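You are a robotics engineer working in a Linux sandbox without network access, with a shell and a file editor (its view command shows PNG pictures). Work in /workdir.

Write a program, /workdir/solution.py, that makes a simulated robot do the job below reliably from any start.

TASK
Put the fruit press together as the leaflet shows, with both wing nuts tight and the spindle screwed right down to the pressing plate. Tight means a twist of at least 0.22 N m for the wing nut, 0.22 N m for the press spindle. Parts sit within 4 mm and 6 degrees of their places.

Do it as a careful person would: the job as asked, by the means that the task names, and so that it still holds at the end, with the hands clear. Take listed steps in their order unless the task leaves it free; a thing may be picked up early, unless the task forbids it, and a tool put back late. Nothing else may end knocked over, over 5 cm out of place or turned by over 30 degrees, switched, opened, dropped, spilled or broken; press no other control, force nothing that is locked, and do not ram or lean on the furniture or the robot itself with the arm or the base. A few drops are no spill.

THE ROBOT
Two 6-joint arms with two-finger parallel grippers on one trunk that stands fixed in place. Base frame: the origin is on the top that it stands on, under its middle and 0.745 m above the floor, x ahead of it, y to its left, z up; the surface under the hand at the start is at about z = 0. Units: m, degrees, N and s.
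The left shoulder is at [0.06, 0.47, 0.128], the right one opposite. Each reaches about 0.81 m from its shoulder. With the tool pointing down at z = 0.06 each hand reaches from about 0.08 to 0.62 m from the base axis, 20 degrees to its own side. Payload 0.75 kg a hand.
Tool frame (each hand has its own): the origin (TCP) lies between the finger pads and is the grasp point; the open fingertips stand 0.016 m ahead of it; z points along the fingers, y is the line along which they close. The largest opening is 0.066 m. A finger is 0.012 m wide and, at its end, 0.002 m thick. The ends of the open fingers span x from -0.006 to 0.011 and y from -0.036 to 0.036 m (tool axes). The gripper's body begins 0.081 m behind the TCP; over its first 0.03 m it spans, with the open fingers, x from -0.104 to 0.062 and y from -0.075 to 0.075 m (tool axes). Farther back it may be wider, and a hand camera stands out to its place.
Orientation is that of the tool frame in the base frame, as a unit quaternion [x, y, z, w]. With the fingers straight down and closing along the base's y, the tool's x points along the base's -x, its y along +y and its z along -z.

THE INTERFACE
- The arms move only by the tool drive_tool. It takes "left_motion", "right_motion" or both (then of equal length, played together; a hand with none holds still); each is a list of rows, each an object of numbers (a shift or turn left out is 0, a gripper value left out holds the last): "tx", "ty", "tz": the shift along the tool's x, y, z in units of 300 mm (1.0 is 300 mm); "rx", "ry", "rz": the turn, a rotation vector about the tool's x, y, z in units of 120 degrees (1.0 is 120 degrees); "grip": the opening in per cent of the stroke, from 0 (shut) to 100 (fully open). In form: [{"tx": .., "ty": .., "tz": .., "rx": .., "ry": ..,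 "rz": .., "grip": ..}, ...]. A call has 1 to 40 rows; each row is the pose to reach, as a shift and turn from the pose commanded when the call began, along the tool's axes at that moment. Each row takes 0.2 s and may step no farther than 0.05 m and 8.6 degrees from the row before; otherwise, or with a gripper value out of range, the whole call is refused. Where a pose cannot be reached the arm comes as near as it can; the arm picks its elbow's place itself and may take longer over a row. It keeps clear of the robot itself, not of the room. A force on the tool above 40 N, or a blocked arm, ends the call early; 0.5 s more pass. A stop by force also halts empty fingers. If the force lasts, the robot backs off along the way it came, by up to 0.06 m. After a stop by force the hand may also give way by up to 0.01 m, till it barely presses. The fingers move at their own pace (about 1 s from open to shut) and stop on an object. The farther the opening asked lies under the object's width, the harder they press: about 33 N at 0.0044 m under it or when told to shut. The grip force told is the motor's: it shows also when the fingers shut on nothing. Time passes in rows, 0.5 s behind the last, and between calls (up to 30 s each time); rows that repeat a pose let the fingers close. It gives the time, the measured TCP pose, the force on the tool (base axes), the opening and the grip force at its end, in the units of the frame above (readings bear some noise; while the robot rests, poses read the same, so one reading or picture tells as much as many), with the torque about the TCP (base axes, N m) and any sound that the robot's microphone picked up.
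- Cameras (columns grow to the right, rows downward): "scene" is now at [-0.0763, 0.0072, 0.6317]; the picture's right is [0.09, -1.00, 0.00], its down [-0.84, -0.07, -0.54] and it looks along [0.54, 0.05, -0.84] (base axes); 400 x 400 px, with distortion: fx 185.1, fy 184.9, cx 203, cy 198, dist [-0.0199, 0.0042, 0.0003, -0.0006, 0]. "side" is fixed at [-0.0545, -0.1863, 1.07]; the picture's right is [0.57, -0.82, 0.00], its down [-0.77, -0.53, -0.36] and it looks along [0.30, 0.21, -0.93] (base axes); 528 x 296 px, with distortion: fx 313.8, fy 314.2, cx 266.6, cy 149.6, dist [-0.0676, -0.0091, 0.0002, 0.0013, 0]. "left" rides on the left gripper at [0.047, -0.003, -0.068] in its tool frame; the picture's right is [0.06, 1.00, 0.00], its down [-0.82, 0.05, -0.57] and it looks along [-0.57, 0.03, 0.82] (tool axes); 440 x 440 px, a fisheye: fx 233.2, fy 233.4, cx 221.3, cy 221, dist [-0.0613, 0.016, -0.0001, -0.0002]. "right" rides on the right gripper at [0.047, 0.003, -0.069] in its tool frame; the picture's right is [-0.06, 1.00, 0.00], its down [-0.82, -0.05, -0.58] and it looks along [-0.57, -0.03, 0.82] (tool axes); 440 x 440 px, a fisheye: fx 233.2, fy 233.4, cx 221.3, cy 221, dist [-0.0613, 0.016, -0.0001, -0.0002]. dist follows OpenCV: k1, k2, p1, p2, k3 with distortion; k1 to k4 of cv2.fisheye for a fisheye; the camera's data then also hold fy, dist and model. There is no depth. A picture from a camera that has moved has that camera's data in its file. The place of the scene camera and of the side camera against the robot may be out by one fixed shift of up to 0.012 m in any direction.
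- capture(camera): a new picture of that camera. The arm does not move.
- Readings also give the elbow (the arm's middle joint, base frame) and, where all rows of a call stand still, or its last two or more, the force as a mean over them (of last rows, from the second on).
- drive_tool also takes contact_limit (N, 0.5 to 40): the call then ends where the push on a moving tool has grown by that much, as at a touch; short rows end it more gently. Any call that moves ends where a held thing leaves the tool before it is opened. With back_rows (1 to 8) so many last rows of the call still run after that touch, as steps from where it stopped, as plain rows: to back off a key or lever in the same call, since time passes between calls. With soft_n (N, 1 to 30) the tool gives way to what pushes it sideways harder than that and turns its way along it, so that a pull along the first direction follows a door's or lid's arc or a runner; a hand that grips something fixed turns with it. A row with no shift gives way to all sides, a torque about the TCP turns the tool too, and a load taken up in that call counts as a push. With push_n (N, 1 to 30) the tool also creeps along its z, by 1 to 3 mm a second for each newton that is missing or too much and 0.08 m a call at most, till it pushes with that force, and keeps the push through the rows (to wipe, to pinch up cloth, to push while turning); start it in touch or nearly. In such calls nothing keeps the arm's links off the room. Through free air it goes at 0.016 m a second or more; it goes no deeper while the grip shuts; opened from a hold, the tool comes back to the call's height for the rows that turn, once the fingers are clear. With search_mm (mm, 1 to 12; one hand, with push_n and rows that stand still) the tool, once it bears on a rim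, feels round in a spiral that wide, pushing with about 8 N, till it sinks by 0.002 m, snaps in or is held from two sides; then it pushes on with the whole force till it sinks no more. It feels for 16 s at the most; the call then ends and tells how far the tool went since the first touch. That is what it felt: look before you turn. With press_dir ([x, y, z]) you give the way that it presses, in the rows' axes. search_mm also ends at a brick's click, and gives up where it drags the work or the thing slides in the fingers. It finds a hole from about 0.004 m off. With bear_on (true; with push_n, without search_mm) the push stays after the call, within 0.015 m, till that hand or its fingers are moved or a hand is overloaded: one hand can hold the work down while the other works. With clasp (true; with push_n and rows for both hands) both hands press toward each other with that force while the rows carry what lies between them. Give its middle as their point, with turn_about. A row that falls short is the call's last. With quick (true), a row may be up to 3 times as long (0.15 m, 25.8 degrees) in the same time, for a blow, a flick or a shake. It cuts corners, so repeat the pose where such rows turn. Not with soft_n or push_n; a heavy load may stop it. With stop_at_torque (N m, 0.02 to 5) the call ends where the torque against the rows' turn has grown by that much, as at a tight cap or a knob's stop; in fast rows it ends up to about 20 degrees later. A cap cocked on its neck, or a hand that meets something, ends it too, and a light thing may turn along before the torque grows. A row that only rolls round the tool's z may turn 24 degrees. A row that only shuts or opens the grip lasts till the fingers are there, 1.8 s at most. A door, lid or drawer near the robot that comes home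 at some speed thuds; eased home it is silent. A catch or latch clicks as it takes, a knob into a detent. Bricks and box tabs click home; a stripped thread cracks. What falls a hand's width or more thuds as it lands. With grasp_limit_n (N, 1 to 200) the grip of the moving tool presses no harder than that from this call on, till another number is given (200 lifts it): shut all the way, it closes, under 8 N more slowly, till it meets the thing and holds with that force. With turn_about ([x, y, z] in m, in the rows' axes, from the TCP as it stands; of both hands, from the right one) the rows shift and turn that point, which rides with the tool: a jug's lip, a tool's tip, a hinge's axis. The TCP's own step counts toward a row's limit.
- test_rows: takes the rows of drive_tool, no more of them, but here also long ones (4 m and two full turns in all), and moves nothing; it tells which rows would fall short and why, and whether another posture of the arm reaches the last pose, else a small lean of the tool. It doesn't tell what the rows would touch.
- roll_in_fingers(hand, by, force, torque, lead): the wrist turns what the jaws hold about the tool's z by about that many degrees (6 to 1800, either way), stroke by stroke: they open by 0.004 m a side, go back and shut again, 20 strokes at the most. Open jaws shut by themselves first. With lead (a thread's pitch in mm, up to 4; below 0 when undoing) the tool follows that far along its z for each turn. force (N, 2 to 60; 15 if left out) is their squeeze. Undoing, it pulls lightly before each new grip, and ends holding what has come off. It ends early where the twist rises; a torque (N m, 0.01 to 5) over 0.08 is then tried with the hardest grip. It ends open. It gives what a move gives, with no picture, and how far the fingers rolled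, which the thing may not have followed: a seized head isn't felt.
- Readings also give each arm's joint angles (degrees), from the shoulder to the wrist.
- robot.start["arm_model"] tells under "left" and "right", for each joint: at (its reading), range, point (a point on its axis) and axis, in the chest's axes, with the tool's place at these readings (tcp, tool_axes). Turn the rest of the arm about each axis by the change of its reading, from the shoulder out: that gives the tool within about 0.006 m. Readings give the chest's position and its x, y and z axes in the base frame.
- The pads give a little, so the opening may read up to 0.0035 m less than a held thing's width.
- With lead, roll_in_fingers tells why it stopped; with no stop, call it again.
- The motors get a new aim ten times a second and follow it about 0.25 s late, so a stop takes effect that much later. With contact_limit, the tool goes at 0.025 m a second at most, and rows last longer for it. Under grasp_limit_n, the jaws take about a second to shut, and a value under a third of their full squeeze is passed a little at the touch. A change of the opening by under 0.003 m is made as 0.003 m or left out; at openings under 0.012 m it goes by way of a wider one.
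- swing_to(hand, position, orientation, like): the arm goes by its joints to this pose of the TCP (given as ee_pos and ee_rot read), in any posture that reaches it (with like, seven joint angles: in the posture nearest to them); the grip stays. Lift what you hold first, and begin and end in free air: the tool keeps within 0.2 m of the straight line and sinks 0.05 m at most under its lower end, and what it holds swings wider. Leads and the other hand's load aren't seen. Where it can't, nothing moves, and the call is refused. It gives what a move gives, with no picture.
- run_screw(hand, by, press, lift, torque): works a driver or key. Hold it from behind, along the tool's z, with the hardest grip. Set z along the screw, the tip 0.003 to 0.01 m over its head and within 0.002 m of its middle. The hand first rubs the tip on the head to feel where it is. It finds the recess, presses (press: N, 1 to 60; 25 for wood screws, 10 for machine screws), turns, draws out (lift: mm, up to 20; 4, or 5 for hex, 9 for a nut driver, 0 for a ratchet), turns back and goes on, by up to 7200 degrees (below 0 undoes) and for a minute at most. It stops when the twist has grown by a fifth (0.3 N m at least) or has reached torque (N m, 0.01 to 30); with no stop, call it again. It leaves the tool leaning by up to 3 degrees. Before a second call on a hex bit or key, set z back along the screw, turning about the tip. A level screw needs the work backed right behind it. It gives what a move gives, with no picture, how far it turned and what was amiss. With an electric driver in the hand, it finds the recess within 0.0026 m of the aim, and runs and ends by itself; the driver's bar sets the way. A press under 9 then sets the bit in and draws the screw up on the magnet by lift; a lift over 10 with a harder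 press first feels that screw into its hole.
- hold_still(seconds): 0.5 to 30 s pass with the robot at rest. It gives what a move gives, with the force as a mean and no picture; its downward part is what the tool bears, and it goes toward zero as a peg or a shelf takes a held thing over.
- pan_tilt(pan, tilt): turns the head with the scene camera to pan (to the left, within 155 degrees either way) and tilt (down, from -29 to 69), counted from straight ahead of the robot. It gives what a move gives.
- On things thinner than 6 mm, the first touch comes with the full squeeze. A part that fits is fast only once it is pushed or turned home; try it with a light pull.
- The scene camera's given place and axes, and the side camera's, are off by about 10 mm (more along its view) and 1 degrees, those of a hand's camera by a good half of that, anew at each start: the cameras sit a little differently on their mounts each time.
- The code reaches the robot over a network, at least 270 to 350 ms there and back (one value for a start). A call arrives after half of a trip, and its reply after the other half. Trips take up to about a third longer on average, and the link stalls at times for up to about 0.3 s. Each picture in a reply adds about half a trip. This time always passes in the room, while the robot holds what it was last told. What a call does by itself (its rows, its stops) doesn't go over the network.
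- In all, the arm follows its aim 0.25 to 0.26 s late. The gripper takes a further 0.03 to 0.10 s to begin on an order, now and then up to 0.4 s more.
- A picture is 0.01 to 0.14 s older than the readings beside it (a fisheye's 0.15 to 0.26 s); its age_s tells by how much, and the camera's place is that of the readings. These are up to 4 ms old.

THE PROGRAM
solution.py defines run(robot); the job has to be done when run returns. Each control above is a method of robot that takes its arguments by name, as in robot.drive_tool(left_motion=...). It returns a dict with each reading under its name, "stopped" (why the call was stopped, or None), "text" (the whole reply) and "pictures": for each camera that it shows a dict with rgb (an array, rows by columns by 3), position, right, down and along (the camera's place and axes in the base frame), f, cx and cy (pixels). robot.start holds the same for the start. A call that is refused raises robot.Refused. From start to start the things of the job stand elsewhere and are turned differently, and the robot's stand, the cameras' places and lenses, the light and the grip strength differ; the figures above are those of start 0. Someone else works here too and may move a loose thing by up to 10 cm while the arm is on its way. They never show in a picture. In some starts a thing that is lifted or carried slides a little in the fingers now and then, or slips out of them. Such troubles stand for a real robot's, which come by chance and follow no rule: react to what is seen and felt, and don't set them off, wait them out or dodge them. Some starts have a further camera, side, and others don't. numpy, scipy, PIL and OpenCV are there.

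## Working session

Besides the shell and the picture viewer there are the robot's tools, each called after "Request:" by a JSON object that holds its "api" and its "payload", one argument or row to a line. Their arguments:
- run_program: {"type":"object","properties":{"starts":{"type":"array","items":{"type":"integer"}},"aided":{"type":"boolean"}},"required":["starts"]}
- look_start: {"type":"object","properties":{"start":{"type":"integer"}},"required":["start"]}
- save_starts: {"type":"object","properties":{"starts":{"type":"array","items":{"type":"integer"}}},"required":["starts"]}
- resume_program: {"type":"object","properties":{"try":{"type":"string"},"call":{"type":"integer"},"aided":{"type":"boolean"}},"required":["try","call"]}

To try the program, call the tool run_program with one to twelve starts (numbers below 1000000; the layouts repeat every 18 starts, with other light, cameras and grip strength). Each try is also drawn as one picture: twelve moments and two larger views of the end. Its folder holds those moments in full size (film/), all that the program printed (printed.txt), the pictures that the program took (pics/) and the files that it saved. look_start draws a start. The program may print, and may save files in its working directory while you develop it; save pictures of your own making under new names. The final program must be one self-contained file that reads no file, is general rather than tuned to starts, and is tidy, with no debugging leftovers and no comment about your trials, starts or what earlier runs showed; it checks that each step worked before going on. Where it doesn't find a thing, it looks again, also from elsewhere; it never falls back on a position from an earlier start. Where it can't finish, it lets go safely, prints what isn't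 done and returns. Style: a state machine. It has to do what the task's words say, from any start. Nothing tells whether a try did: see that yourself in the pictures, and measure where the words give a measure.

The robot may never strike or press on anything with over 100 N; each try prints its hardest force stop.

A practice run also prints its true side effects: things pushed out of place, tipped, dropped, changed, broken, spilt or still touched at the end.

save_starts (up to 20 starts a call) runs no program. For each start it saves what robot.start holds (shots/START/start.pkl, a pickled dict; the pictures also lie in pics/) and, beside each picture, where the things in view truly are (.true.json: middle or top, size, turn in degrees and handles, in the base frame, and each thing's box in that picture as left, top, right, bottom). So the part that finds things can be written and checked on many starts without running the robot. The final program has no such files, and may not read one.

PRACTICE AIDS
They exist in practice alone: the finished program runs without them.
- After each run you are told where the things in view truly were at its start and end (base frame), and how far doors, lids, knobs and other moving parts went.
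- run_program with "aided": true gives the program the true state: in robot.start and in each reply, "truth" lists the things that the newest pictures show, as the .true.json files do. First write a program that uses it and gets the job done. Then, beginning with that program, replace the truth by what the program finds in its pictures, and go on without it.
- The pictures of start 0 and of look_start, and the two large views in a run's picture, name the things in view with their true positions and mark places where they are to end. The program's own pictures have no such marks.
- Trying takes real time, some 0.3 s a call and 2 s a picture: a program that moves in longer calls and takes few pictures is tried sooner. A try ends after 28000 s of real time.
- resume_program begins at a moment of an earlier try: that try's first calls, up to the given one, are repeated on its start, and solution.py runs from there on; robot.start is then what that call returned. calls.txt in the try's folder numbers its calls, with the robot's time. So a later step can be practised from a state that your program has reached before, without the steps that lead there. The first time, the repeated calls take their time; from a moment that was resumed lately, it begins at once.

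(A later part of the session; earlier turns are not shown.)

Request:
{"api": "run_program", "payload": {
  "starts": [112,113,114,115,116,117,118,119,120,121,122,123]
}}

```text
start 112: the program ran to its end; ended at 1597 s after 797 calls; force stops 0; side effects: none; picture: runs/022_start112/film.png
truly, at the start (base frame, m): press stave middle [0.233, 0.352, 0.06], turned -88.0 degrees; press stave middle [0.235, 0.312, 0.06], turned -88.0 degrees; press stave middle [0.236, 0.272, 0.06], turned -88.0 degrees; press stave middle [0.238, 0.232, 0.06], turned -88.0 degrees; press stave middle [0.239, 0.192, 0.06], turned -88.0 degrees; press stave middle [0.241, 0.152, 0.06], turned -88.0 degrees; press stave middle [0.204, -0.267, 0.06], turned -66.0 degrees; press stave middle [0.221, -0.303, 0.06], turned -66.0 degrees; press stave middle [0.237, -0.34, 0.06], turned -66.0 degrees; press stave middle [0.254, -0.376, 0.06], turned -66.0 degrees; press stave middle [0.27, -0.412, 0.06], turned -66.0 degrees; press stave middle [0.287, -0.449, 0.06], turned -66.0 degrees; press hoop middle [0.462, 0.18, 0.007], turned 99.0 degrees; pressing plate middle [0.506, 0.358, 0.056], turned -14.0 degrees; press beam middle [0.367, -0.43, 0.006], turned -86.0 degrees; wing nut middle [0.466, -0.161, 0.009], turned 107.0 degrees
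truly, at the end (base frame, m): press stave middle [0.381, -0.05, 0.074], turned 90.0 degrees; press stave middle [0.373, -0.02, 0.074], turned 120.0 degrees; press stave middle [0.351, 0.002, 0.074], turned 150.0 degrees; press stave middle [0.32, 0.01, 0.074], turned 0.0 degrees; press stave middle [0.29, 0.003, 0.074], turned 30.0 degrees; press stave middle [0.268, -0.02, 0.074], turned 60.0 degrees; press stave middle [0.372, -0.08, 0.074], turned -120.0 degrees; press stave middle [0.35, -0.103, 0.074], turned -150.0 degrees; press stave middle [0.321, -0.111, 0.074], turned 0.0 degrees; press stave middle [0.29, -0.103, 0.074], turned -30.0 degrees; press stave middle [0.268, -0.081, 0.074], turned -60.0 degrees; press stave middle [0.26, -0.05, 0.074], turned -90.0 degrees; press hoop middle [0.32, -0.051, 0.117], turned -155.0 degrees; pressing plate middle [0.321, -0.051, 0.082], turned 17.0 degrees; press beam middle [0.319, -0.049, 0.156], turned -90.0 degrees; wing nut middle [0.32, 0.055, 0.174], turned -146.0 degrees

start 113: the program ran to its end; ended at 1603 s after 798 calls; force stops 0; side effects: none; picture: runs/022_start113/film.png
truly, at the start (base frame, m): press stave middle [0.152, 0.296, 0.06], turned -59.0 degrees; press stave middle [0.173, 0.261, 0.06], turned -59.0 degrees; press stave middle [0.193, 0.227, 0.06], turned -59.0 degrees; press stave middle [0.214, 0.192, 0.06], turned -59.0 degrees; press stave middle [0.234, 0.158, 0.06], turned -59.0 degrees; press stave middle [0.255, 0.124, 0.06], turned -59.0 degrees; press stave middle [0.189, -0.282, 0.06], turned -59.0 degrees; press stave middle [0.209, -0.316, 0.06], turned -59.0 degrees; press stave middle [0.23, -0.35, 0.06], turned -59.0 degrees; press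 stave middle [0.25, -0.385, 0.06], turned -59.0 degrees; press stave middle [0.271, -0.419, 0.06], turned -59.0 degrees; press stave middle [0.291, -0.453, 0.06], turned -59.0 degrees; press hoop middle [0.467, 0.178, 0.007], turned -96.0 degrees; pressing plate middle [0.44, 0.345, 0.056], turned -72.0 degrees; press beam middle [0.374, -0.333, 0.006], turned -93.0 degrees; wing nut middle [0.441, -0.228, 0.009], turned 47.0 degrees
truly, at the end (base frame, m): press stave middle [0.268, -0.02, 0.074], turned -120.0 degrees; press stave middle [0.372, -0.02, 0.074], turned -60.0 degrees; press stave middle [0.381, -0.05, 0.074], turned -90.0 degrees; press stave middle [0.35, 0.003, 0.074], turned -30.0 degrees; press stave middle [0.32, 0.01, 0.074], turned 0.0 degrees; press stave middle [0.29, 0.002, 0.074], turned 30.0 degrees; press stave middle [0.372, -0.08, 0.074], turned -120.0 degrees; press stave middle [0.35, -0.102, 0.074], turned 30.0 degrees; press stave middle [0.32, -0.11, 0.074], turned 0.0 degrees; press stave middle [0.29, -0.102, 0.074], turned -30.0 degrees; press stave middle [0.268, -0.08, 0.074], turned -60.0 degrees; press stave middle [0.259, -0.05, 0.074], turned -90.0 degrees; press hoop middle [0.321, -0.052, 0.117], turned 7.0 degrees; pressing plate middle [0.32, -0.051, 0.082], turned -42.0 degrees; press beam middle [0.319, -0.049, 0.156], turned -90.0 degrees; wing nut middle [0.32, 0.055, 0.174], turned -162.0 degrees

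start 114: the program ran to its end; ended at 1656 s after 788 calls; force stops 0; side effects: none; picture: runs/022_start114/film.png
truly, at the start (base frame, m): press stave middle [0.175, 0.335, 0.06], turned -63.0 degrees; press stave middle [0.194, 0.299, 0.06], turned -63.0 degrees; press stave middle [0.212, 0.263, 0.06], turned -63.0 degrees; press stave middle [0.23, 0.228, 0.06], turned -63.0 degrees; press stave middle [0.248, 0.192, 0.06], turned -63.0 degrees; press stave middle [0.266, 0.156, 0.06], turned -63.0 degrees; press stave middle [0.253, -0.231, 0.06], turned -80.0 degrees; press stave middle [0.26, -0.27, 0.06], turned -80.0 degrees; press stave middle [0.267, -0.31, 0.06], turned -80.0 degrees; press stave middle [0.274, -0.349, 0.06], turned -80.0 degrees; press stave middle [0.281, -0.389, 0.06], turned -80.0 degrees; press stave middle [0.288, -0.428, 0.06], turned -80.0 degrees; press hoop middle [0.474, 0.175, 0.007], turned -93.0 degrees; pressing plate middle [0.398, 0.353, 0.056], turned -119.0 degrees; press beam middle [0.368, -0.32, 0.006], turned -93.0 degrees; wing nut middle [0.487, -0.096, 0.009], turned 6.0 degrees
truly, at the end (base frame, m): press stave middle [0.267, -0.02, 0.074], turned -120.0 degrees; press stave middle [0.372, -0.02, 0.074], turned -60.0 degrees; press stave middle [0.35, 0.002, 0.074], turned -30.0 degrees; press stave middle [0.38, -0.05, 0.074], turned -90.0 degrees; press stave middle [0.32, 0.011, 0.074], turned 0.0 degrees; press stave middle [0.29, 0.002, 0.074], turned 29.0 degrees; press stave middle [0.372, -0.08, 0.074], turned -120.0 degrees; press stave middle [0.35, -0.102, 0.074], turned 30.0 degrees; press stave middle [0.32, -0.111, 0.074], turned 0.0 degrees; press stave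 middle [0.289, -0.102, 0.074], turned -30.0 degrees; press stave middle [0.267, -0.08, 0.074], turned -60.0 degrees; press stave middle [0.259, -0.05, 0.074], turned -90.0 degrees; press hoop middle [0.32, -0.049, 0.117], turned -138.0 degrees; pressing plate middle [0.32, -0.05, 0.082], turned 150.0 degrees; press beam middle [0.32, -0.05, 0.156], turned -90.0 degrees; wing nut middle [0.32, -0.155, 0.173], turned 51.0 degrees

start 115: the program ran to its end; ended at 1645 s after 762 calls; force stops 0; side effects: none; picture: runs/022_start115/film.png
truly, at the start (base frame, m): press stave middle [0.317, 0.421, 0.06], turned -89.0 degrees; press stave middle [0.317, 0.381, 0.06], turned -89.0 degrees; press stave middle [0.318, 0.341, 0.06], turned -89.0 degrees; press stave middle [0.318, 0.301, 0.06], turned -89.0 degrees; press stave middle [0.319, 0.261, 0.06], turned -89.0 degrees; press stave middle [0.32, 0.221, 0.06], turned -89.0 degrees; press stave middle [0.195, -0.135, 0.06], turned -85.0 degrees; press stave middle [0.199, -0.174, 0.06], turned -85.0 degrees; press stave middle [0.202, -0.214, 0.06], turned -85.0 degrees; press stave middle [0.205, -0.254, 0.06], turned -85.0 degrees; press stave middle [0.209, -0.294, 0.06], turned -85.0 degrees; press stave middle [0.212, -0.334, 0.06], turned -85.0 degrees; press hoop middle [0.469, 0.265, 0.007], turned 93.0 degrees; pressing plate middle [0.5, 0.442, 0.056], turned -139.0 degrees; press beam middle [0.334, -0.212, 0.006], turned -90.0 degrees; wing nut middle [0.427, -0.107, 0.009], turned 32.0 degrees
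truly, at the end (base frame, m): press stave middle [0.38, 0.05, 0.074], turned 90.0 degrees; press stave middle [0.372, 0.08, 0.074], turned 120.0 degrees; press stave middle [0.35, 0.103, 0.074], turned 150.0 degrees; press stave middle [0.32, 0.11, 0.074], turned -180.0 degrees; press stave middle [0.29, 0.102, 0.074], turned -150.0 degrees; press stave middle [0.268, 0.08, 0.074], turned 61.0 degrees; press stave middle [0.372, 0.019, 0.074], turned -120.0 degrees; press stave middle [0.35, -0.003, 0.074], turned -150.0 degrees; press stave middle [0.32, -0.011, 0.074], turned 0.0 degrees; press stave middle [0.29, -0.003, 0.074], turned -31.0 degrees; press stave middle [0.267, 0.02, 0.074], turned -61.0 degrees; press stave middle [0.259, 0.05, 0.074], turned -90.0 degrees; press hoop middle [0.322, 0.05, 0.117], turned -157.0 degrees; pressing plate middle [0.319, 0.051, 0.082], turned -79.0 degrees; press beam middle [0.32, 0.051, 0.156], turned -90.0 degrees; wing nut middle [0.32, 0.155, 0.174], turned -160.0 degrees

start 116: the program ran to its end; ended at 1573 s after 770 calls; force stops 0; side effects: none; picture: runs/022_start116/film.png
truly, at the start (base frame, m): press stave middle [0.265, 0.337, 0.06], turned -99.0 degrees; press stave middle [0.258, 0.298, 0.06], turned -99.0 degrees; press stave middle [0.252, 0.258, 0.06], turned -99.0 degrees; press stave middle [0.246, 0.219, 0.06], turned -99.0 degrees; press stave middle [0.239, 0.179, 0.06], turned -99.0 degrees; press stave middle [0.233, 0.14, 0.06], turned -99.0 degrees; press stave middle [0.245, -0.209, 0.06], turned -89.0 degrees; press stave middle [0.246, -0.249, 0.06], turned -89.0 degrees; press stave middle [0.247, -0.289, 0.06], turned -89.0 degrees; press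 stave middle [0.248, -0.329, 0.06], turned -89.0 degrees; press stave middle [0.248, -0.369, 0.06], turned -89.0 degrees; press stave middle [0.249, -0.409, 0.06], turned -89.0 degrees; press hoop middle [0.402, 0.195, 0.007], turned -93.0 degrees; pressing plate middle [0.577, 0.247, 0.056], turned 162.0 degrees; press beam middle [0.256, -0.544, 0.006], turned -159.0 degrees; wing nut middle [0.428, -0.215, 0.009], turned -56.0 degrees
truly, at the end (base frame, m): press stave middle [0.382, -0.053, 0.074], turned 89.0 degrees; press stave middle [0.374, -0.023, 0.074], turned 118.0 degrees; press stave middle [0.353, -0.001, 0.074], turned 148.0 degrees; press stave middle [0.292, 0.001, 0.074], turned -151.0 degrees; press stave middle [0.27, -0.02, 0.074], turned 59.0 degrees; press stave middle [0.323, 0.009, 0.074], turned 178.0 degrees; press stave middle [0.373, -0.083, 0.074], turned -121.0 degrees; press stave middle [0.35, -0.105, 0.074], turned 29.0 degrees; press stave middle [0.32, -0.112, 0.074], turned -2.0 degrees; press stave middle [0.29, -0.103, 0.074], turned -31.0 degrees; press stave middle [0.268, -0.08, 0.074], turned -61.0 degrees; press stave middle [0.261, -0.05, 0.074], turned -91.0 degrees; press hoop middle [0.32, -0.053, 0.117], turned -140.0 degrees; pressing plate middle [0.322, -0.053, 0.082], turned -170.0 degrees; press beam middle [0.32, -0.052, 0.156], turned 89.0 degrees; wing nut middle [0.319, -0.157, 0.174], turned -148.0 degrees

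start 117: the program ran to its end; ended at 1815 s after 896 calls; force stops 0; side effects: none; picture: runs/022_start117/film.png
truly, at the start (base frame, m): press stave middle [0.135, 0.328, 0.06], turned -88.0 degrees; press stave middle [0.136, 0.288, 0.06], turned -88.0 degrees; press stave middle [0.137, 0.249, 0.06], turned -88.0 degrees; press stave middle [0.139, 0.209, 0.06], turned -88.0 degrees; press stave middle [0.14, 0.169, 0.06], turned -88.0 degrees; press stave middle [0.141, 0.129, 0.06], turned -88.0 degrees; press stave middle [0.253, -0.269, 0.06], turned -86.0 degrees; press stave middle [0.256, -0.309, 0.06], turned -86.0 degrees; press stave middle [0.259, -0.349, 0.06], turned -86.0 degrees; press stave middle [0.262, -0.388, 0.06], turned -86.0 degrees; press stave middle [0.265, -0.428, 0.06], turned -86.0 degrees; press stave middle [0.268, -0.468, 0.06], turned -86.0 degrees; press hoop middle [0.395, 0.183, 0.007], turned -73.0 degrees; pressing plate middle [0.311, 0.357, 0.056], turned -28.0 degrees; press beam middle [0.346, -0.441, 0.006], turned -86.0 degrees; wing nut middle [0.507, -0.04, 0.009], turned 82.0 degrees
truly, at the end (base frame, m): press stave middle [0.29, 0.002, 0.074], turned -150.0 degrees; press stave middle [0.268, -0.019, 0.074], turned -120.0 degrees; press stave middle [0.373, -0.02, 0.074], turned -59.0 degrees; press stave middle [0.38, -0.05, 0.074], turned -90.0 degrees; press stave middle [0.351, 0.002, 0.074], turned -30.0 degrees; press stave middle [0.32, 0.01, 0.074], turned 180.0 degrees; press stave middle [0.373, -0.08, 0.074], turned -120.0 degrees; press stave middle [0.35, -0.103, 0.074], turned 30.0 degrees; press stave middle [0.32, -0.111, 0.074], turned 0.0 degrees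; press stave middle [0.29, -0.103, 0.074], turned -30.0 degrees; press stave middle [0.268, -0.08, 0.074], turned -61.0 degrees; press stave middle [0.26, -0.05, 0.074], turned -90.0 degrees; press hoop middle [0.32, -0.052, 0.117], turned -30.0 degrees; pressing plate middle [0.319, -0.049, 0.082], turned 1.0 degrees; press beam middle [0.32, -0.05, 0.156], turned -90.0 degrees; wing nut middle [0.32, -0.155, 0.173], turned -150.0 degrees

start 118: the program ran to its end; ended at 1642 s after 798 calls; force stops 0; side effects: none; picture: runs/022_start118/film.png
truly, at the start (base frame, m): press stave middle [0.205, 0.334, 0.06], turned -73.0 degrees; press stave middle [0.216, 0.296, 0.06], turned -73.0 degrees; press stave middle [0.228, 0.257, 0.06], turned -73.0 degrees; press stave middle [0.239, 0.219, 0.06], turned -73.0 degrees; press stave middle [0.251, 0.181, 0.06], turned -73.0 degrees; press stave middle [0.262, 0.142, 0.06], turned -73.0 degrees; press stave middle [0.29, -0.234, 0.06], turned -109.0 degrees; press stave middle [0.277, -0.272, 0.06], turned -109.0 degrees; press stave middle [0.264, -0.31, 0.06], turned -109.0 degrees; press stave middle [0.252, -0.348, 0.06], turned -109.0 degrees; press stave middle [0.239, -0.386, 0.06], turned -109.0 degrees; press stave middle [0.226, -0.424, 0.06], turned -109.0 degrees; press hoop middle [0.414, 0.195, 0.007], turned -88.0 degrees; pressing plate middle [0.491, -0.09, 0.056], turned -77.0 degrees; press beam middle [0.373, -0.311, 0.006], turned -86.0 degrees; wing nut middle [0.52, -0.208, 0.009], turned 3.0 degrees
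truly, at the end (base frame, m): press stave middle [0.38, -0.051, 0.074], turned 90.0 degrees; press stave middle [0.373, -0.021, 0.074], turned -60.0 degrees; press stave middle [0.35, 0.002, 0.074], turned -30.0 degrees; press stave middle [0.321, 0.01, 0.074], turned 0.0 degrees; press stave middle [0.29, 0.002, 0.074], turned 29.0 degrees; press stave middle [0.268, -0.02, 0.074], turned -120.0 degrees; press stave middle [0.372, -0.081, 0.074], turned -120.0 degrees; press stave middle [0.32, -0.111, 0.074], turned 0.0 degrees; press stave middle [0.35, -0.103, 0.074], turned 30.0 degrees; press stave middle [0.29, -0.103, 0.074], turned 150.0 degrees; press stave middle [0.268, -0.08, 0.074], turned 120.0 degrees; press stave middle [0.259, -0.05, 0.074], turned 90.0 degrees; press hoop middle [0.32, -0.052, 0.117], turned -99.0 degrees; pressing plate middle [0.32, -0.05, 0.082], turned -77.0 degrees; press beam middle [0.321, -0.049, 0.156], turned -90.0 degrees; wing nut middle [0.32, 0.055, 0.174], turned -147.0 degrees

start 119: the program ran to its end; ended at 1595 s after 763 calls; force stops 0; side effects: none; picture: runs/022_start119/film.png
truly, at the start (base frame, m): press stave middle [0.198, 0.32, 0.06], turned -100.0 degrees; press stave middle [0.191, 0.28, 0.06], turned -100.0 degrees; press stave middle [0.184, 0.241, 0.06], turned -100.0 degrees; press stave middle [0.176, 0.202, 0.06], turned -100.0 degrees; press stave middle [0.169, 0.162, 0.06], turned -100.0 degrees; press stave middle [0.162, 0.123, 0.06], turned -100.0 degrees; press stave middle [0.191, -0.22, 0.06], turned -63.0 degrees; press stave middle [0.209, -0.256, 0.06], turned -63.0 degrees; press stave middle [0.227, -0.292, 0.06], turned -63.0 degrees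; press stave middle [0.245, -0.327, 0.06], turned -63.0 degrees; press stave middle [0.264, -0.363, 0.06], turned -63.0 degrees; press stave middle [0.282, -0.399, 0.06], turned -63.0 degrees; press hoop middle [0.437, 0.202, 0.007], turned 146.0 degrees; pressing plate middle [0.486, 0.371, 0.056], turned 177.0 degrees; press beam middle [0.36, -0.325, 0.006], turned -90.0 degrees; wing nut middle [0.458, -0.225, 0.009], turned -105.0 degrees
truly, at the end (base frame, m): press stave middle [0.372, -0.02, 0.074], turned 120.0 degrees; press stave middle [0.35, 0.002, 0.074], turned 150.0 degrees; press stave middle [0.319, 0.011, 0.074], turned -180.0 degrees; press stave middle [0.29, 0.002, 0.074], turned -150.0 degrees; press stave middle [0.267, -0.02, 0.074], turned 60.0 degrees; press stave middle [0.381, -0.05, 0.074], turned -90.0 degrees; press stave middle [0.373, -0.08, 0.074], turned -120.0 degrees; press stave middle [0.35, -0.102, 0.074], turned 30.0 degrees; press stave middle [0.32, -0.111, 0.074], turned 0.0 degrees; press stave middle [0.29, -0.102, 0.074], turned -30.0 degrees; press stave middle [0.267, -0.081, 0.074], turned -60.0 degrees; press stave middle [0.259, -0.05, 0.074], turned -90.0 degrees; press hoop middle [0.32, -0.051, 0.117], turned 100.0 degrees; pressing plate middle [0.319, -0.05, 0.082], turned -153.0 degrees; press beam middle [0.321, -0.049, 0.156], turned -90.0 degrees; wing nut middle [0.32, -0.155, 0.174], turned -145.0 degrees

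start 120: the program ran to its end; ended at 1668 s after 846 calls; force stops 0; side effects: none; picture: runs/022_start120/film.png
truly, at the start (base frame, m): press stave middle [0.215, 0.354, 0.06], turned -76.0 degrees; press stave middle [0.225, 0.315, 0.06], turned -76.0 degrees; press stave middle [0.235, 0.277, 0.06], turned -76.0 degrees; press stave middle [0.245, 0.238, 0.06], turned -76.0 degrees; press stave middle [0.255, 0.199, 0.06], turned -76.0 degrees; press stave middle [0.265, 0.16, 0.06], turned -76.0 degrees; press stave middle [0.224, -0.254, 0.06], turned -94.0 degrees; press stave middle [0.222, -0.294, 0.06], turned -94.0 degrees; press stave middle [0.219, -0.334, 0.06], turned -94.0 degrees; press stave middle [0.216, -0.374, 0.06], turned -94.0 degrees; press stave middle [0.214, -0.413, 0.06], turned -94.0 degrees; press stave middle [0.211, -0.453, 0.06], turned -94.0 degrees; press hoop middle [0.425, 0.168, 0.007], turned -100.0 degrees; pressing plate middle [0.536, 0.336, 0.056], turned -111.0 degrees; press beam middle [0.308, -0.356, 0.006], turned -98.0 degrees; wing nut middle [0.49, -0.21, 0.009], turned 15.0 degrees
truly, at the end (base frame, m): press stave middle [0.38, -0.051, 0.074], turned 90.0 degrees; press stave middle [0.372, -0.02, 0.074], turned 120.0 degrees; press stave middle [0.35, 0.002, 0.074], turned 150.0 degrees; press stave middle [0.32, 0.01, 0.074], turned 0.0 degrees; press stave middle [0.29, 0.002, 0.074], turned 30.0 degrees; press stave middle [0.267, -0.019, 0.074], turned -120.0 degrees; press stave middle [0.372, -0.08, 0.074], turned -120.0 degrees; press stave middle [0.35, -0.103, 0.074], turned 30.0 degrees; press stave middle [0.29, -0.103, 0.074], turned -30.0 degrees; press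 stave middle [0.267, -0.08, 0.074], turned 120.0 degrees; press stave middle [0.259, -0.05, 0.074], turned 90.0 degrees; press stave middle [0.32, -0.111, 0.074], turned 180.0 degrees; press hoop middle [0.319, -0.052, 0.117], turned -116.0 degrees; pressing plate middle [0.319, -0.051, 0.082], turned -79.0 degrees; press beam middle [0.319, -0.05, 0.156], turned 90.0 degrees; wing nut middle [0.32, 0.055, 0.174], turned -160.0 degrees

start 121: the program ran to its end; ended at 1611 s after 773 calls; force stops 0; side effects: none; picture: runs/022_start121/film.png
truly, at the start (base frame, m): press stave middle [0.247, 0.436, 0.06], turned -98.0 degrees; press stave middle [0.242, 0.397, 0.06], turned -98.0 degrees; press stave middle [0.237, 0.357, 0.06], turned -98.0 degrees; press stave middle [0.232, 0.317, 0.06], turned -98.0 degrees; press stave middle [0.226, 0.278, 0.06], turned -98.0 degrees; press stave middle [0.221, 0.238, 0.06], turned -98.0 degrees; press stave middle [0.218, -0.153, 0.06], turned -109.0 degrees; press stave middle [0.205, -0.191, 0.06], turned -109.0 degrees; press stave middle [0.192, -0.229, 0.06], turned -109.0 degrees; press stave middle [0.179, -0.267, 0.06], turned -109.0 degrees; press stave middle [0.166, -0.304, 0.06], turned -109.0 degrees; press stave middle [0.153, -0.342, 0.06], turned -109.0 degrees; press hoop middle [0.4, 0.269, 0.007], turned 175.0 degrees; pressing plate middle [0.427, 0.448, 0.056], turned -95.0 degrees; press beam middle [0.514, 0.007, 0.006], turned 79.0 degrees; wing nut middle [0.375, -0.163, 0.009], turned -161.0 degrees
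truly, at the end (base frame, m): press stave middle [0.38, 0.05, 0.074], turned 89.0 degrees; press stave middle [0.372, 0.08, 0.074], turned 120.0 degrees; press stave middle [0.35, 0.102, 0.074], turned 150.0 degrees; press stave middle [0.32, 0.11, 0.074], turned 180.0 degrees; press stave middle [0.29, 0.103, 0.074], turned -150.0 degrees; press stave middle [0.267, 0.08, 0.074], turned -120.0 degrees; press stave middle [0.32, -0.011, 0.074], turned -180.0 degrees; press stave middle [0.29, -0.003, 0.074], turned -30.0 degrees; press stave middle [0.267, 0.02, 0.074], turned -60.0 degrees; press stave middle [0.26, 0.05, 0.074], turned -90.0 degrees; press stave middle [0.35, -0.003, 0.074], turned -150.0 degrees; press stave middle [0.372, 0.019, 0.074], turned -120.0 degrees; press hoop middle [0.319, 0.049, 0.117], turned 128.0 degrees; pressing plate middle [0.321, 0.05, 0.082], turned -95.0 degrees; press beam middle [0.32, 0.05, 0.156], turned 90.0 degrees; wing nut middle [0.32, -0.055, 0.174], turned -146.0 degrees

start 122: the program ran to its end; ended at 1684 s after 827 calls; force stops 0; side effects: none; picture: runs/022_start122/film.png
truly, at the start (base frame, m): press stave middle [0.268, 0.432, 0.06], turned -113.0 degrees; press stave middle [0.253, 0.395, 0.06], turned -113.0 degrees; press stave middle [0.237, 0.358, 0.06], turned -113.0 degrees; press stave middle [0.222, 0.322, 0.06], turned -113.0 degrees; press stave middle [0.207, 0.285, 0.06], turned -113.0 degrees; press stave middle [0.191, 0.248, 0.06], turned -113.0 degrees; press stave middle [0.233, -0.123, 0.06], turned -96.0 degrees; press stave middle [0.229, -0.163, 0.06], turned -96.0 degrees; press stave middle [0.224, -0.203, 0.06], turned -96.0 degrees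; press stave middle [0.22, -0.243, 0.06], turned -96.0 degrees; press stave middle [0.216, -0.282, 0.06], turned -96.0 degrees; press stave middle [0.212, -0.322, 0.06], turned -96.0 degrees; press hoop middle [0.428, 0.279, 0.007], turned -92.0 degrees; pressing plate middle [0.515, 0.441, 0.056], turned 17.0 degrees; press beam middle [0.32, -0.241, 0.006], turned -95.0 degrees; wing nut middle [0.45, -0.05, 0.009], turned 138.0 degrees
truly, at the end (base frame, m): press stave middle [0.381, 0.05, 0.074], turned 90.0 degrees; press stave middle [0.373, 0.08, 0.074], turned 120.0 degrees; press stave middle [0.351, 0.102, 0.074], turned 150.0 degrees; press stave middle [0.32, 0.111, 0.074], turned 180.0 degrees; press stave middle [0.29, 0.102, 0.074], turned -150.0 degrees; press stave middle [0.268, 0.08, 0.074], turned -120.0 degrees; press stave middle [0.373, 0.02, 0.074], turned -120.0 degrees; press stave middle [0.35, -0.003, 0.074], turned -150.0 degrees; press stave middle [0.319, -0.011, 0.074], turned 179.0 degrees; press stave middle [0.29, -0.003, 0.074], turned -30.0 degrees; press stave middle [0.267, 0.02, 0.074], turned -60.0 degrees; press stave middle [0.26, 0.05, 0.074], turned -90.0 degrees; press hoop middle [0.32, 0.05, 0.117], turned 101.0 degrees; pressing plate middle [0.319, 0.051, 0.082], turned 17.0 degrees; press beam middle [0.319, 0.051, 0.156], turned -90.0 degrees; wing nut middle [0.32, 0.155, 0.174], turned 78.0 degrees

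start 123: the program ran to its end; ended at 1562 s after 784 calls; force stops 0; side effects: none; picture: runs/022_start123/film.png
truly, at the start (base frame, m): press stave middle [0.281, 0.401, 0.06], turned -86.0 degrees; press stave middle [0.284, 0.361, 0.06], turned -86.0 degrees; press stave middle [0.287, 0.321, 0.06], turned -86.0 degrees; press stave middle [0.29, 0.281, 0.06], turned -86.0 degrees; press stave middle [0.293, 0.241, 0.06], turned -86.0 degrees; press stave middle [0.296, 0.202, 0.06], turned -86.0 degrees; press stave middle [0.244, -0.169, 0.06], turned -86.0 degrees; press stave middle [0.246, -0.209, 0.06], turned -86.0 degrees; press stave middle [0.249, -0.249, 0.06], turned -86.0 degrees; press stave middle [0.252, -0.289, 0.06], turned -86.0 degrees; press stave middle [0.254, -0.328, 0.06], turned -86.0 degrees; press stave middle [0.257, -0.368, 0.06], turned -86.0 degrees; press hoop middle [0.422, 0.231, 0.007], turned -96.0 degrees; pressing plate middle [0.518, 0.399, 0.056], turned 89.0 degrees; press beam middle [0.333, -0.313, 0.006], turned 90.0 degrees; wing nut middle [0.506, -0.113, 0.012], turned -99.0 degrees
truly, at the end (base frame, m): press stave middle [0.381, 0.0, 0.074], turned 90.0 degrees; press stave middle [0.373, 0.03, 0.074], turned 120.0 degrees; press stave middle [0.351, 0.052, 0.074], turned 150.0 degrees; press stave middle [0.321, 0.061, 0.074], turned 180.0 degrees; press stave middle [0.29, 0.053, 0.074], turned -150.0 degrees; press stave middle [0.268, 0.031, 0.074], turned -120.0 degrees; press stave middle [0.372, -0.03, 0.074], turned -120.0 degrees; press stave middle [0.35, -0.052, 0.074], turned 30.0 degrees; press stave middle [0.32, -0.06, 0.074], turned 0.0 degrees; press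 stave middle [0.29, -0.052, 0.074], turned -30.0 degrees; press stave middle [0.268, -0.03, 0.074], turned -60.0 degrees; press stave middle [0.259, 0.0, 0.074], turned -90.0 degrees; press hoop middle [0.319, 0.0, 0.117], turned -84.0 degrees; pressing plate middle [0.32, 0.001, 0.082], turned 88.0 degrees; press beam middle [0.321, 0.001, 0.156], turned 90.0 degrees; wing nut middle [0.32, 0.105, 0.173], turned -60.0 degrees
```

```bash
cd /workdir; for s in $(seq 112 123); do f=runs/022_start$s/log.txt; echo "== $s $(grep FINISH $f | cut -c1-60) | $(grep MOUNT $f | cut -d']' -f1 | tr '\n' ' ')"; grep -E "^(SETBACK|LOST)" $f | cut -c1-100; awk '/  tighten/{l=$0} /^TIGHT/{n=split(l,a," "); printf "   %s %s z=%s twist %s load %s;", $2,$3,$NF,a[4],a[6]} END{print ""}' $f; done; grep -h -i "crack" runs/022_*/log.txt | head; cat runs/022_start112/printed.txt | head
```

```text
== 112 FINISH [] setbacks 1 clock 1597.2 | MOUNT [np.float64(0.65), np.float64(0.68) MOUNT [np.float64(0.65), np.float64(0.62) 
SETBACK right wing nut pick the right arm was stopped
LOST nut [ 461.7  -247.63   47.27]
   left wing z=] twist 0.45 load 0.40;   right wing z=161.81] twist 0.48 load 0.41;   spindle [316.1 z=140.61] twist 0.37 load 0.32;
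== 113 FINISH [] setbacks 0 clock 1602.8 | MOUNT [np.float64(0.64), np.float64(0.73) MOUNT [np.float64(0.61), np.float64(0.61) 
   left wing z=162.55] twist 0.35 load 0.30;   right wing z=161.72] twist 0.46 load 0.39;   spindle [313.45 z=140.23] twist 0.42 load 0.35;
== 114 FINISH [] setbacks 3 clock 1655.9 | MOUNT [np.float64(0.64), np.float64(0.69) MOUNT [np.float64(0.67), np.float64(0.65) 
SETBACK pressing plate pick the plate is not where it was
SETBACK right wing nut pick the nut is not where it was
SETBACK right wing nut pick missed the nut
   left wing z=163.46] twist 0.45 load 0.37;   right wing z=162.08] twist 0.47 load 0.39;   spindle [327.2 z=139.99] twist 0.42 load 0.35;
== 115 FINISH [] setbacks 1 clock 1645.0 | MOUNT [np.float64(0.69), np.float64(0.69) MOUNT [np.float64(0.61), np.float64(0.7) 
SETBACK pressing plate pick the plate is not where it was
   left wing z=163.17] twist 0.46 load 0.40;   right wing z=161.38] twist 0.42 load 0.38;   spindle [314.39 z=140.39] twist 0.42 load 0.35;
== 116 FINISH [] setbacks 0 clock 1573.0 | MOUNT [np.float64(0.7), np.float64(0.73) MOUNT [np.float64(0.67), np.float64(0.72) 
   left wing z=162.64] twist 0.42 load 0.38;   right wing z=161.76] twist 0.42 load 0.36;   spindle [318.57 z=140.38] twist 0.37 load 0.30;
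== 117 FINISH [] setbacks 2 clock 1815.3 | MOUNT [np.float64(0.73), np.float64(0.69) MOUNT [np.float64(0.54), np.float64(0.71) 
SETBACK right wing nut pick missed the nut
SETBACK right wing nut pick missed the nut
   left wing z=163.72] twist 0.56 load 0.51;   right wing z=162.55] twist 0.48 load 0.40;   spindle [321.29 z=] twist 0.5 load 0.44;
== 118 FINISH [] setbacks 0 clock 1641.9 | MOUNT [np.float64(0.72), np.float64(0.72) MOUNT [np.float64(0.64), np.float64(0.67) 
   left wing z=] twist 0.44 load 0.39;   right wing z=162.05] twist 0.45 load 0.38;   spindle [310.51 z=139.84] twist 0.46 load 0.38;
== 119 FINISH [] setbacks 0 clock 1594.8 | MOUNT [np.float64(0.71), np.float64(0.71) MOUNT [np.float64(0.65), np.float64(0.72) 
   left wing z=163.73] twist 0.43 load 0.38;   right wing z=162.09] twist 0.43 load 0.38;   spindle [319.1 z=140.07] twist 0.42 load 0.37;
== 120 FINISH [] setbacks 0 clock 1668.2 | MOUNT [np.float64(0.72), np.float64(0.72) MOUNT [np.float64(0.65), np.float64(0.73) 
   left wing z=161.83] twist 0.45 load 0.40;   right wing z=161.89] twist 0.43 load 0.39;   spindle [319.81 z=140.48] twist 0.41 load 0.36;
== 121 FINISH [] setbacks 0 clock 1611.2 | MOUNT [np.float64(0.7), np.float64(0.71) MOUNT [np.float64(0.67), np.float64(0.73) 
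   left wing z=162.91] twist 0.42 load 0.38;   right wing z=163.23] twist 0.44 load 0.38;   spindle [322.58 z=140.53] twist 0.35 load 0.31;
== 122 FINISH [] setbacks 3 clock 1684.3 | MOUNT [np.float64(0.72), np.float64(0.73) MOUNT [np.float64(0.65), np.float64(0.7) 
SETBACK left wing nut pick the nut is not where it was
SETBACK left wing nut pick the nut is not where it was
SETBACK left wing nut pick missed the nut
   left wing z=161.91] twist 0.44 load 0.40;   right wing z=162.12] twist 0.42 load 0.38;   spindle [320.53 z=139.89] twist 0.41 load 0.35;
== 123 FINISH [] setbacks 1 clock 1562.2 | MOUNT [np.float64(0.68), np.float64(0.71) MOUNT [np.float64(0.63), np.float64(0.72) 
SETBACK spindle wind something is in the way
   left wing z=161.93] twist 0.52 load 0.45;   right wing z=162.69] twist 0.53 load 0.46;   spindle [316.49 z=140.57] twist 0.58 load 0.53;
```

```bash
cd /workdir && ls && cat tools/build.py && wc -l src/*.py && ls runs | tail -15
```

```text
dev
old
pics
runs
shots
solution.py
src
src_ctx10
src_ctx11
src_ctx6
src_ctx7
src_ctx8
src_ctx9
start0
tools
v
import sys,glob,re
src=''.join(open(f).read() for f in sorted(glob.glob('/workdir/src/[a-z]_*.py')))
if sys.argv[1:]==['final']:
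    src=''.join(l for l in src.splitlines(True) if not l.rstrip().endswith('# dev'))
else:
    src+='\n'+open('/workdir/dev/devhead.py').read()+''.join('\n'+open('/workdir/dev/'+f+'.py').read() for f in sys.argv[1:])
    src+='''
_run = run
def run(robot):
    try: _run(Counted(robot))
    except Exception:
        import traceback; log(traceback.format_exc()); print(traceback.format_exc()[-600:])
    finally: dev_dump()
'''
compile(src,'solution.py','exec'); open('/workdir/solution.py','w').write(src); print(len(src.splitlines()),'lines')
   191 src/a_geometry.py
    77 src/b_parts.py
   346 src/c_vision.py
    90 src/d_kin.py
   205 src/e_arm.py
   161 src/f_world.py
    64 src/g_survey.py
   203 src/h_plan.py
   168 src/i_eyes.py
   219 src/j_hands.py
   250 src/k_job.py
  1974 total
021_start109
021_start110
021_start111
022_start112
022_start113
022_start114
022_start115
022_start116
022_start117
022_start118
022_start119
022_start120
022_start121
022_start122
022_start123
```

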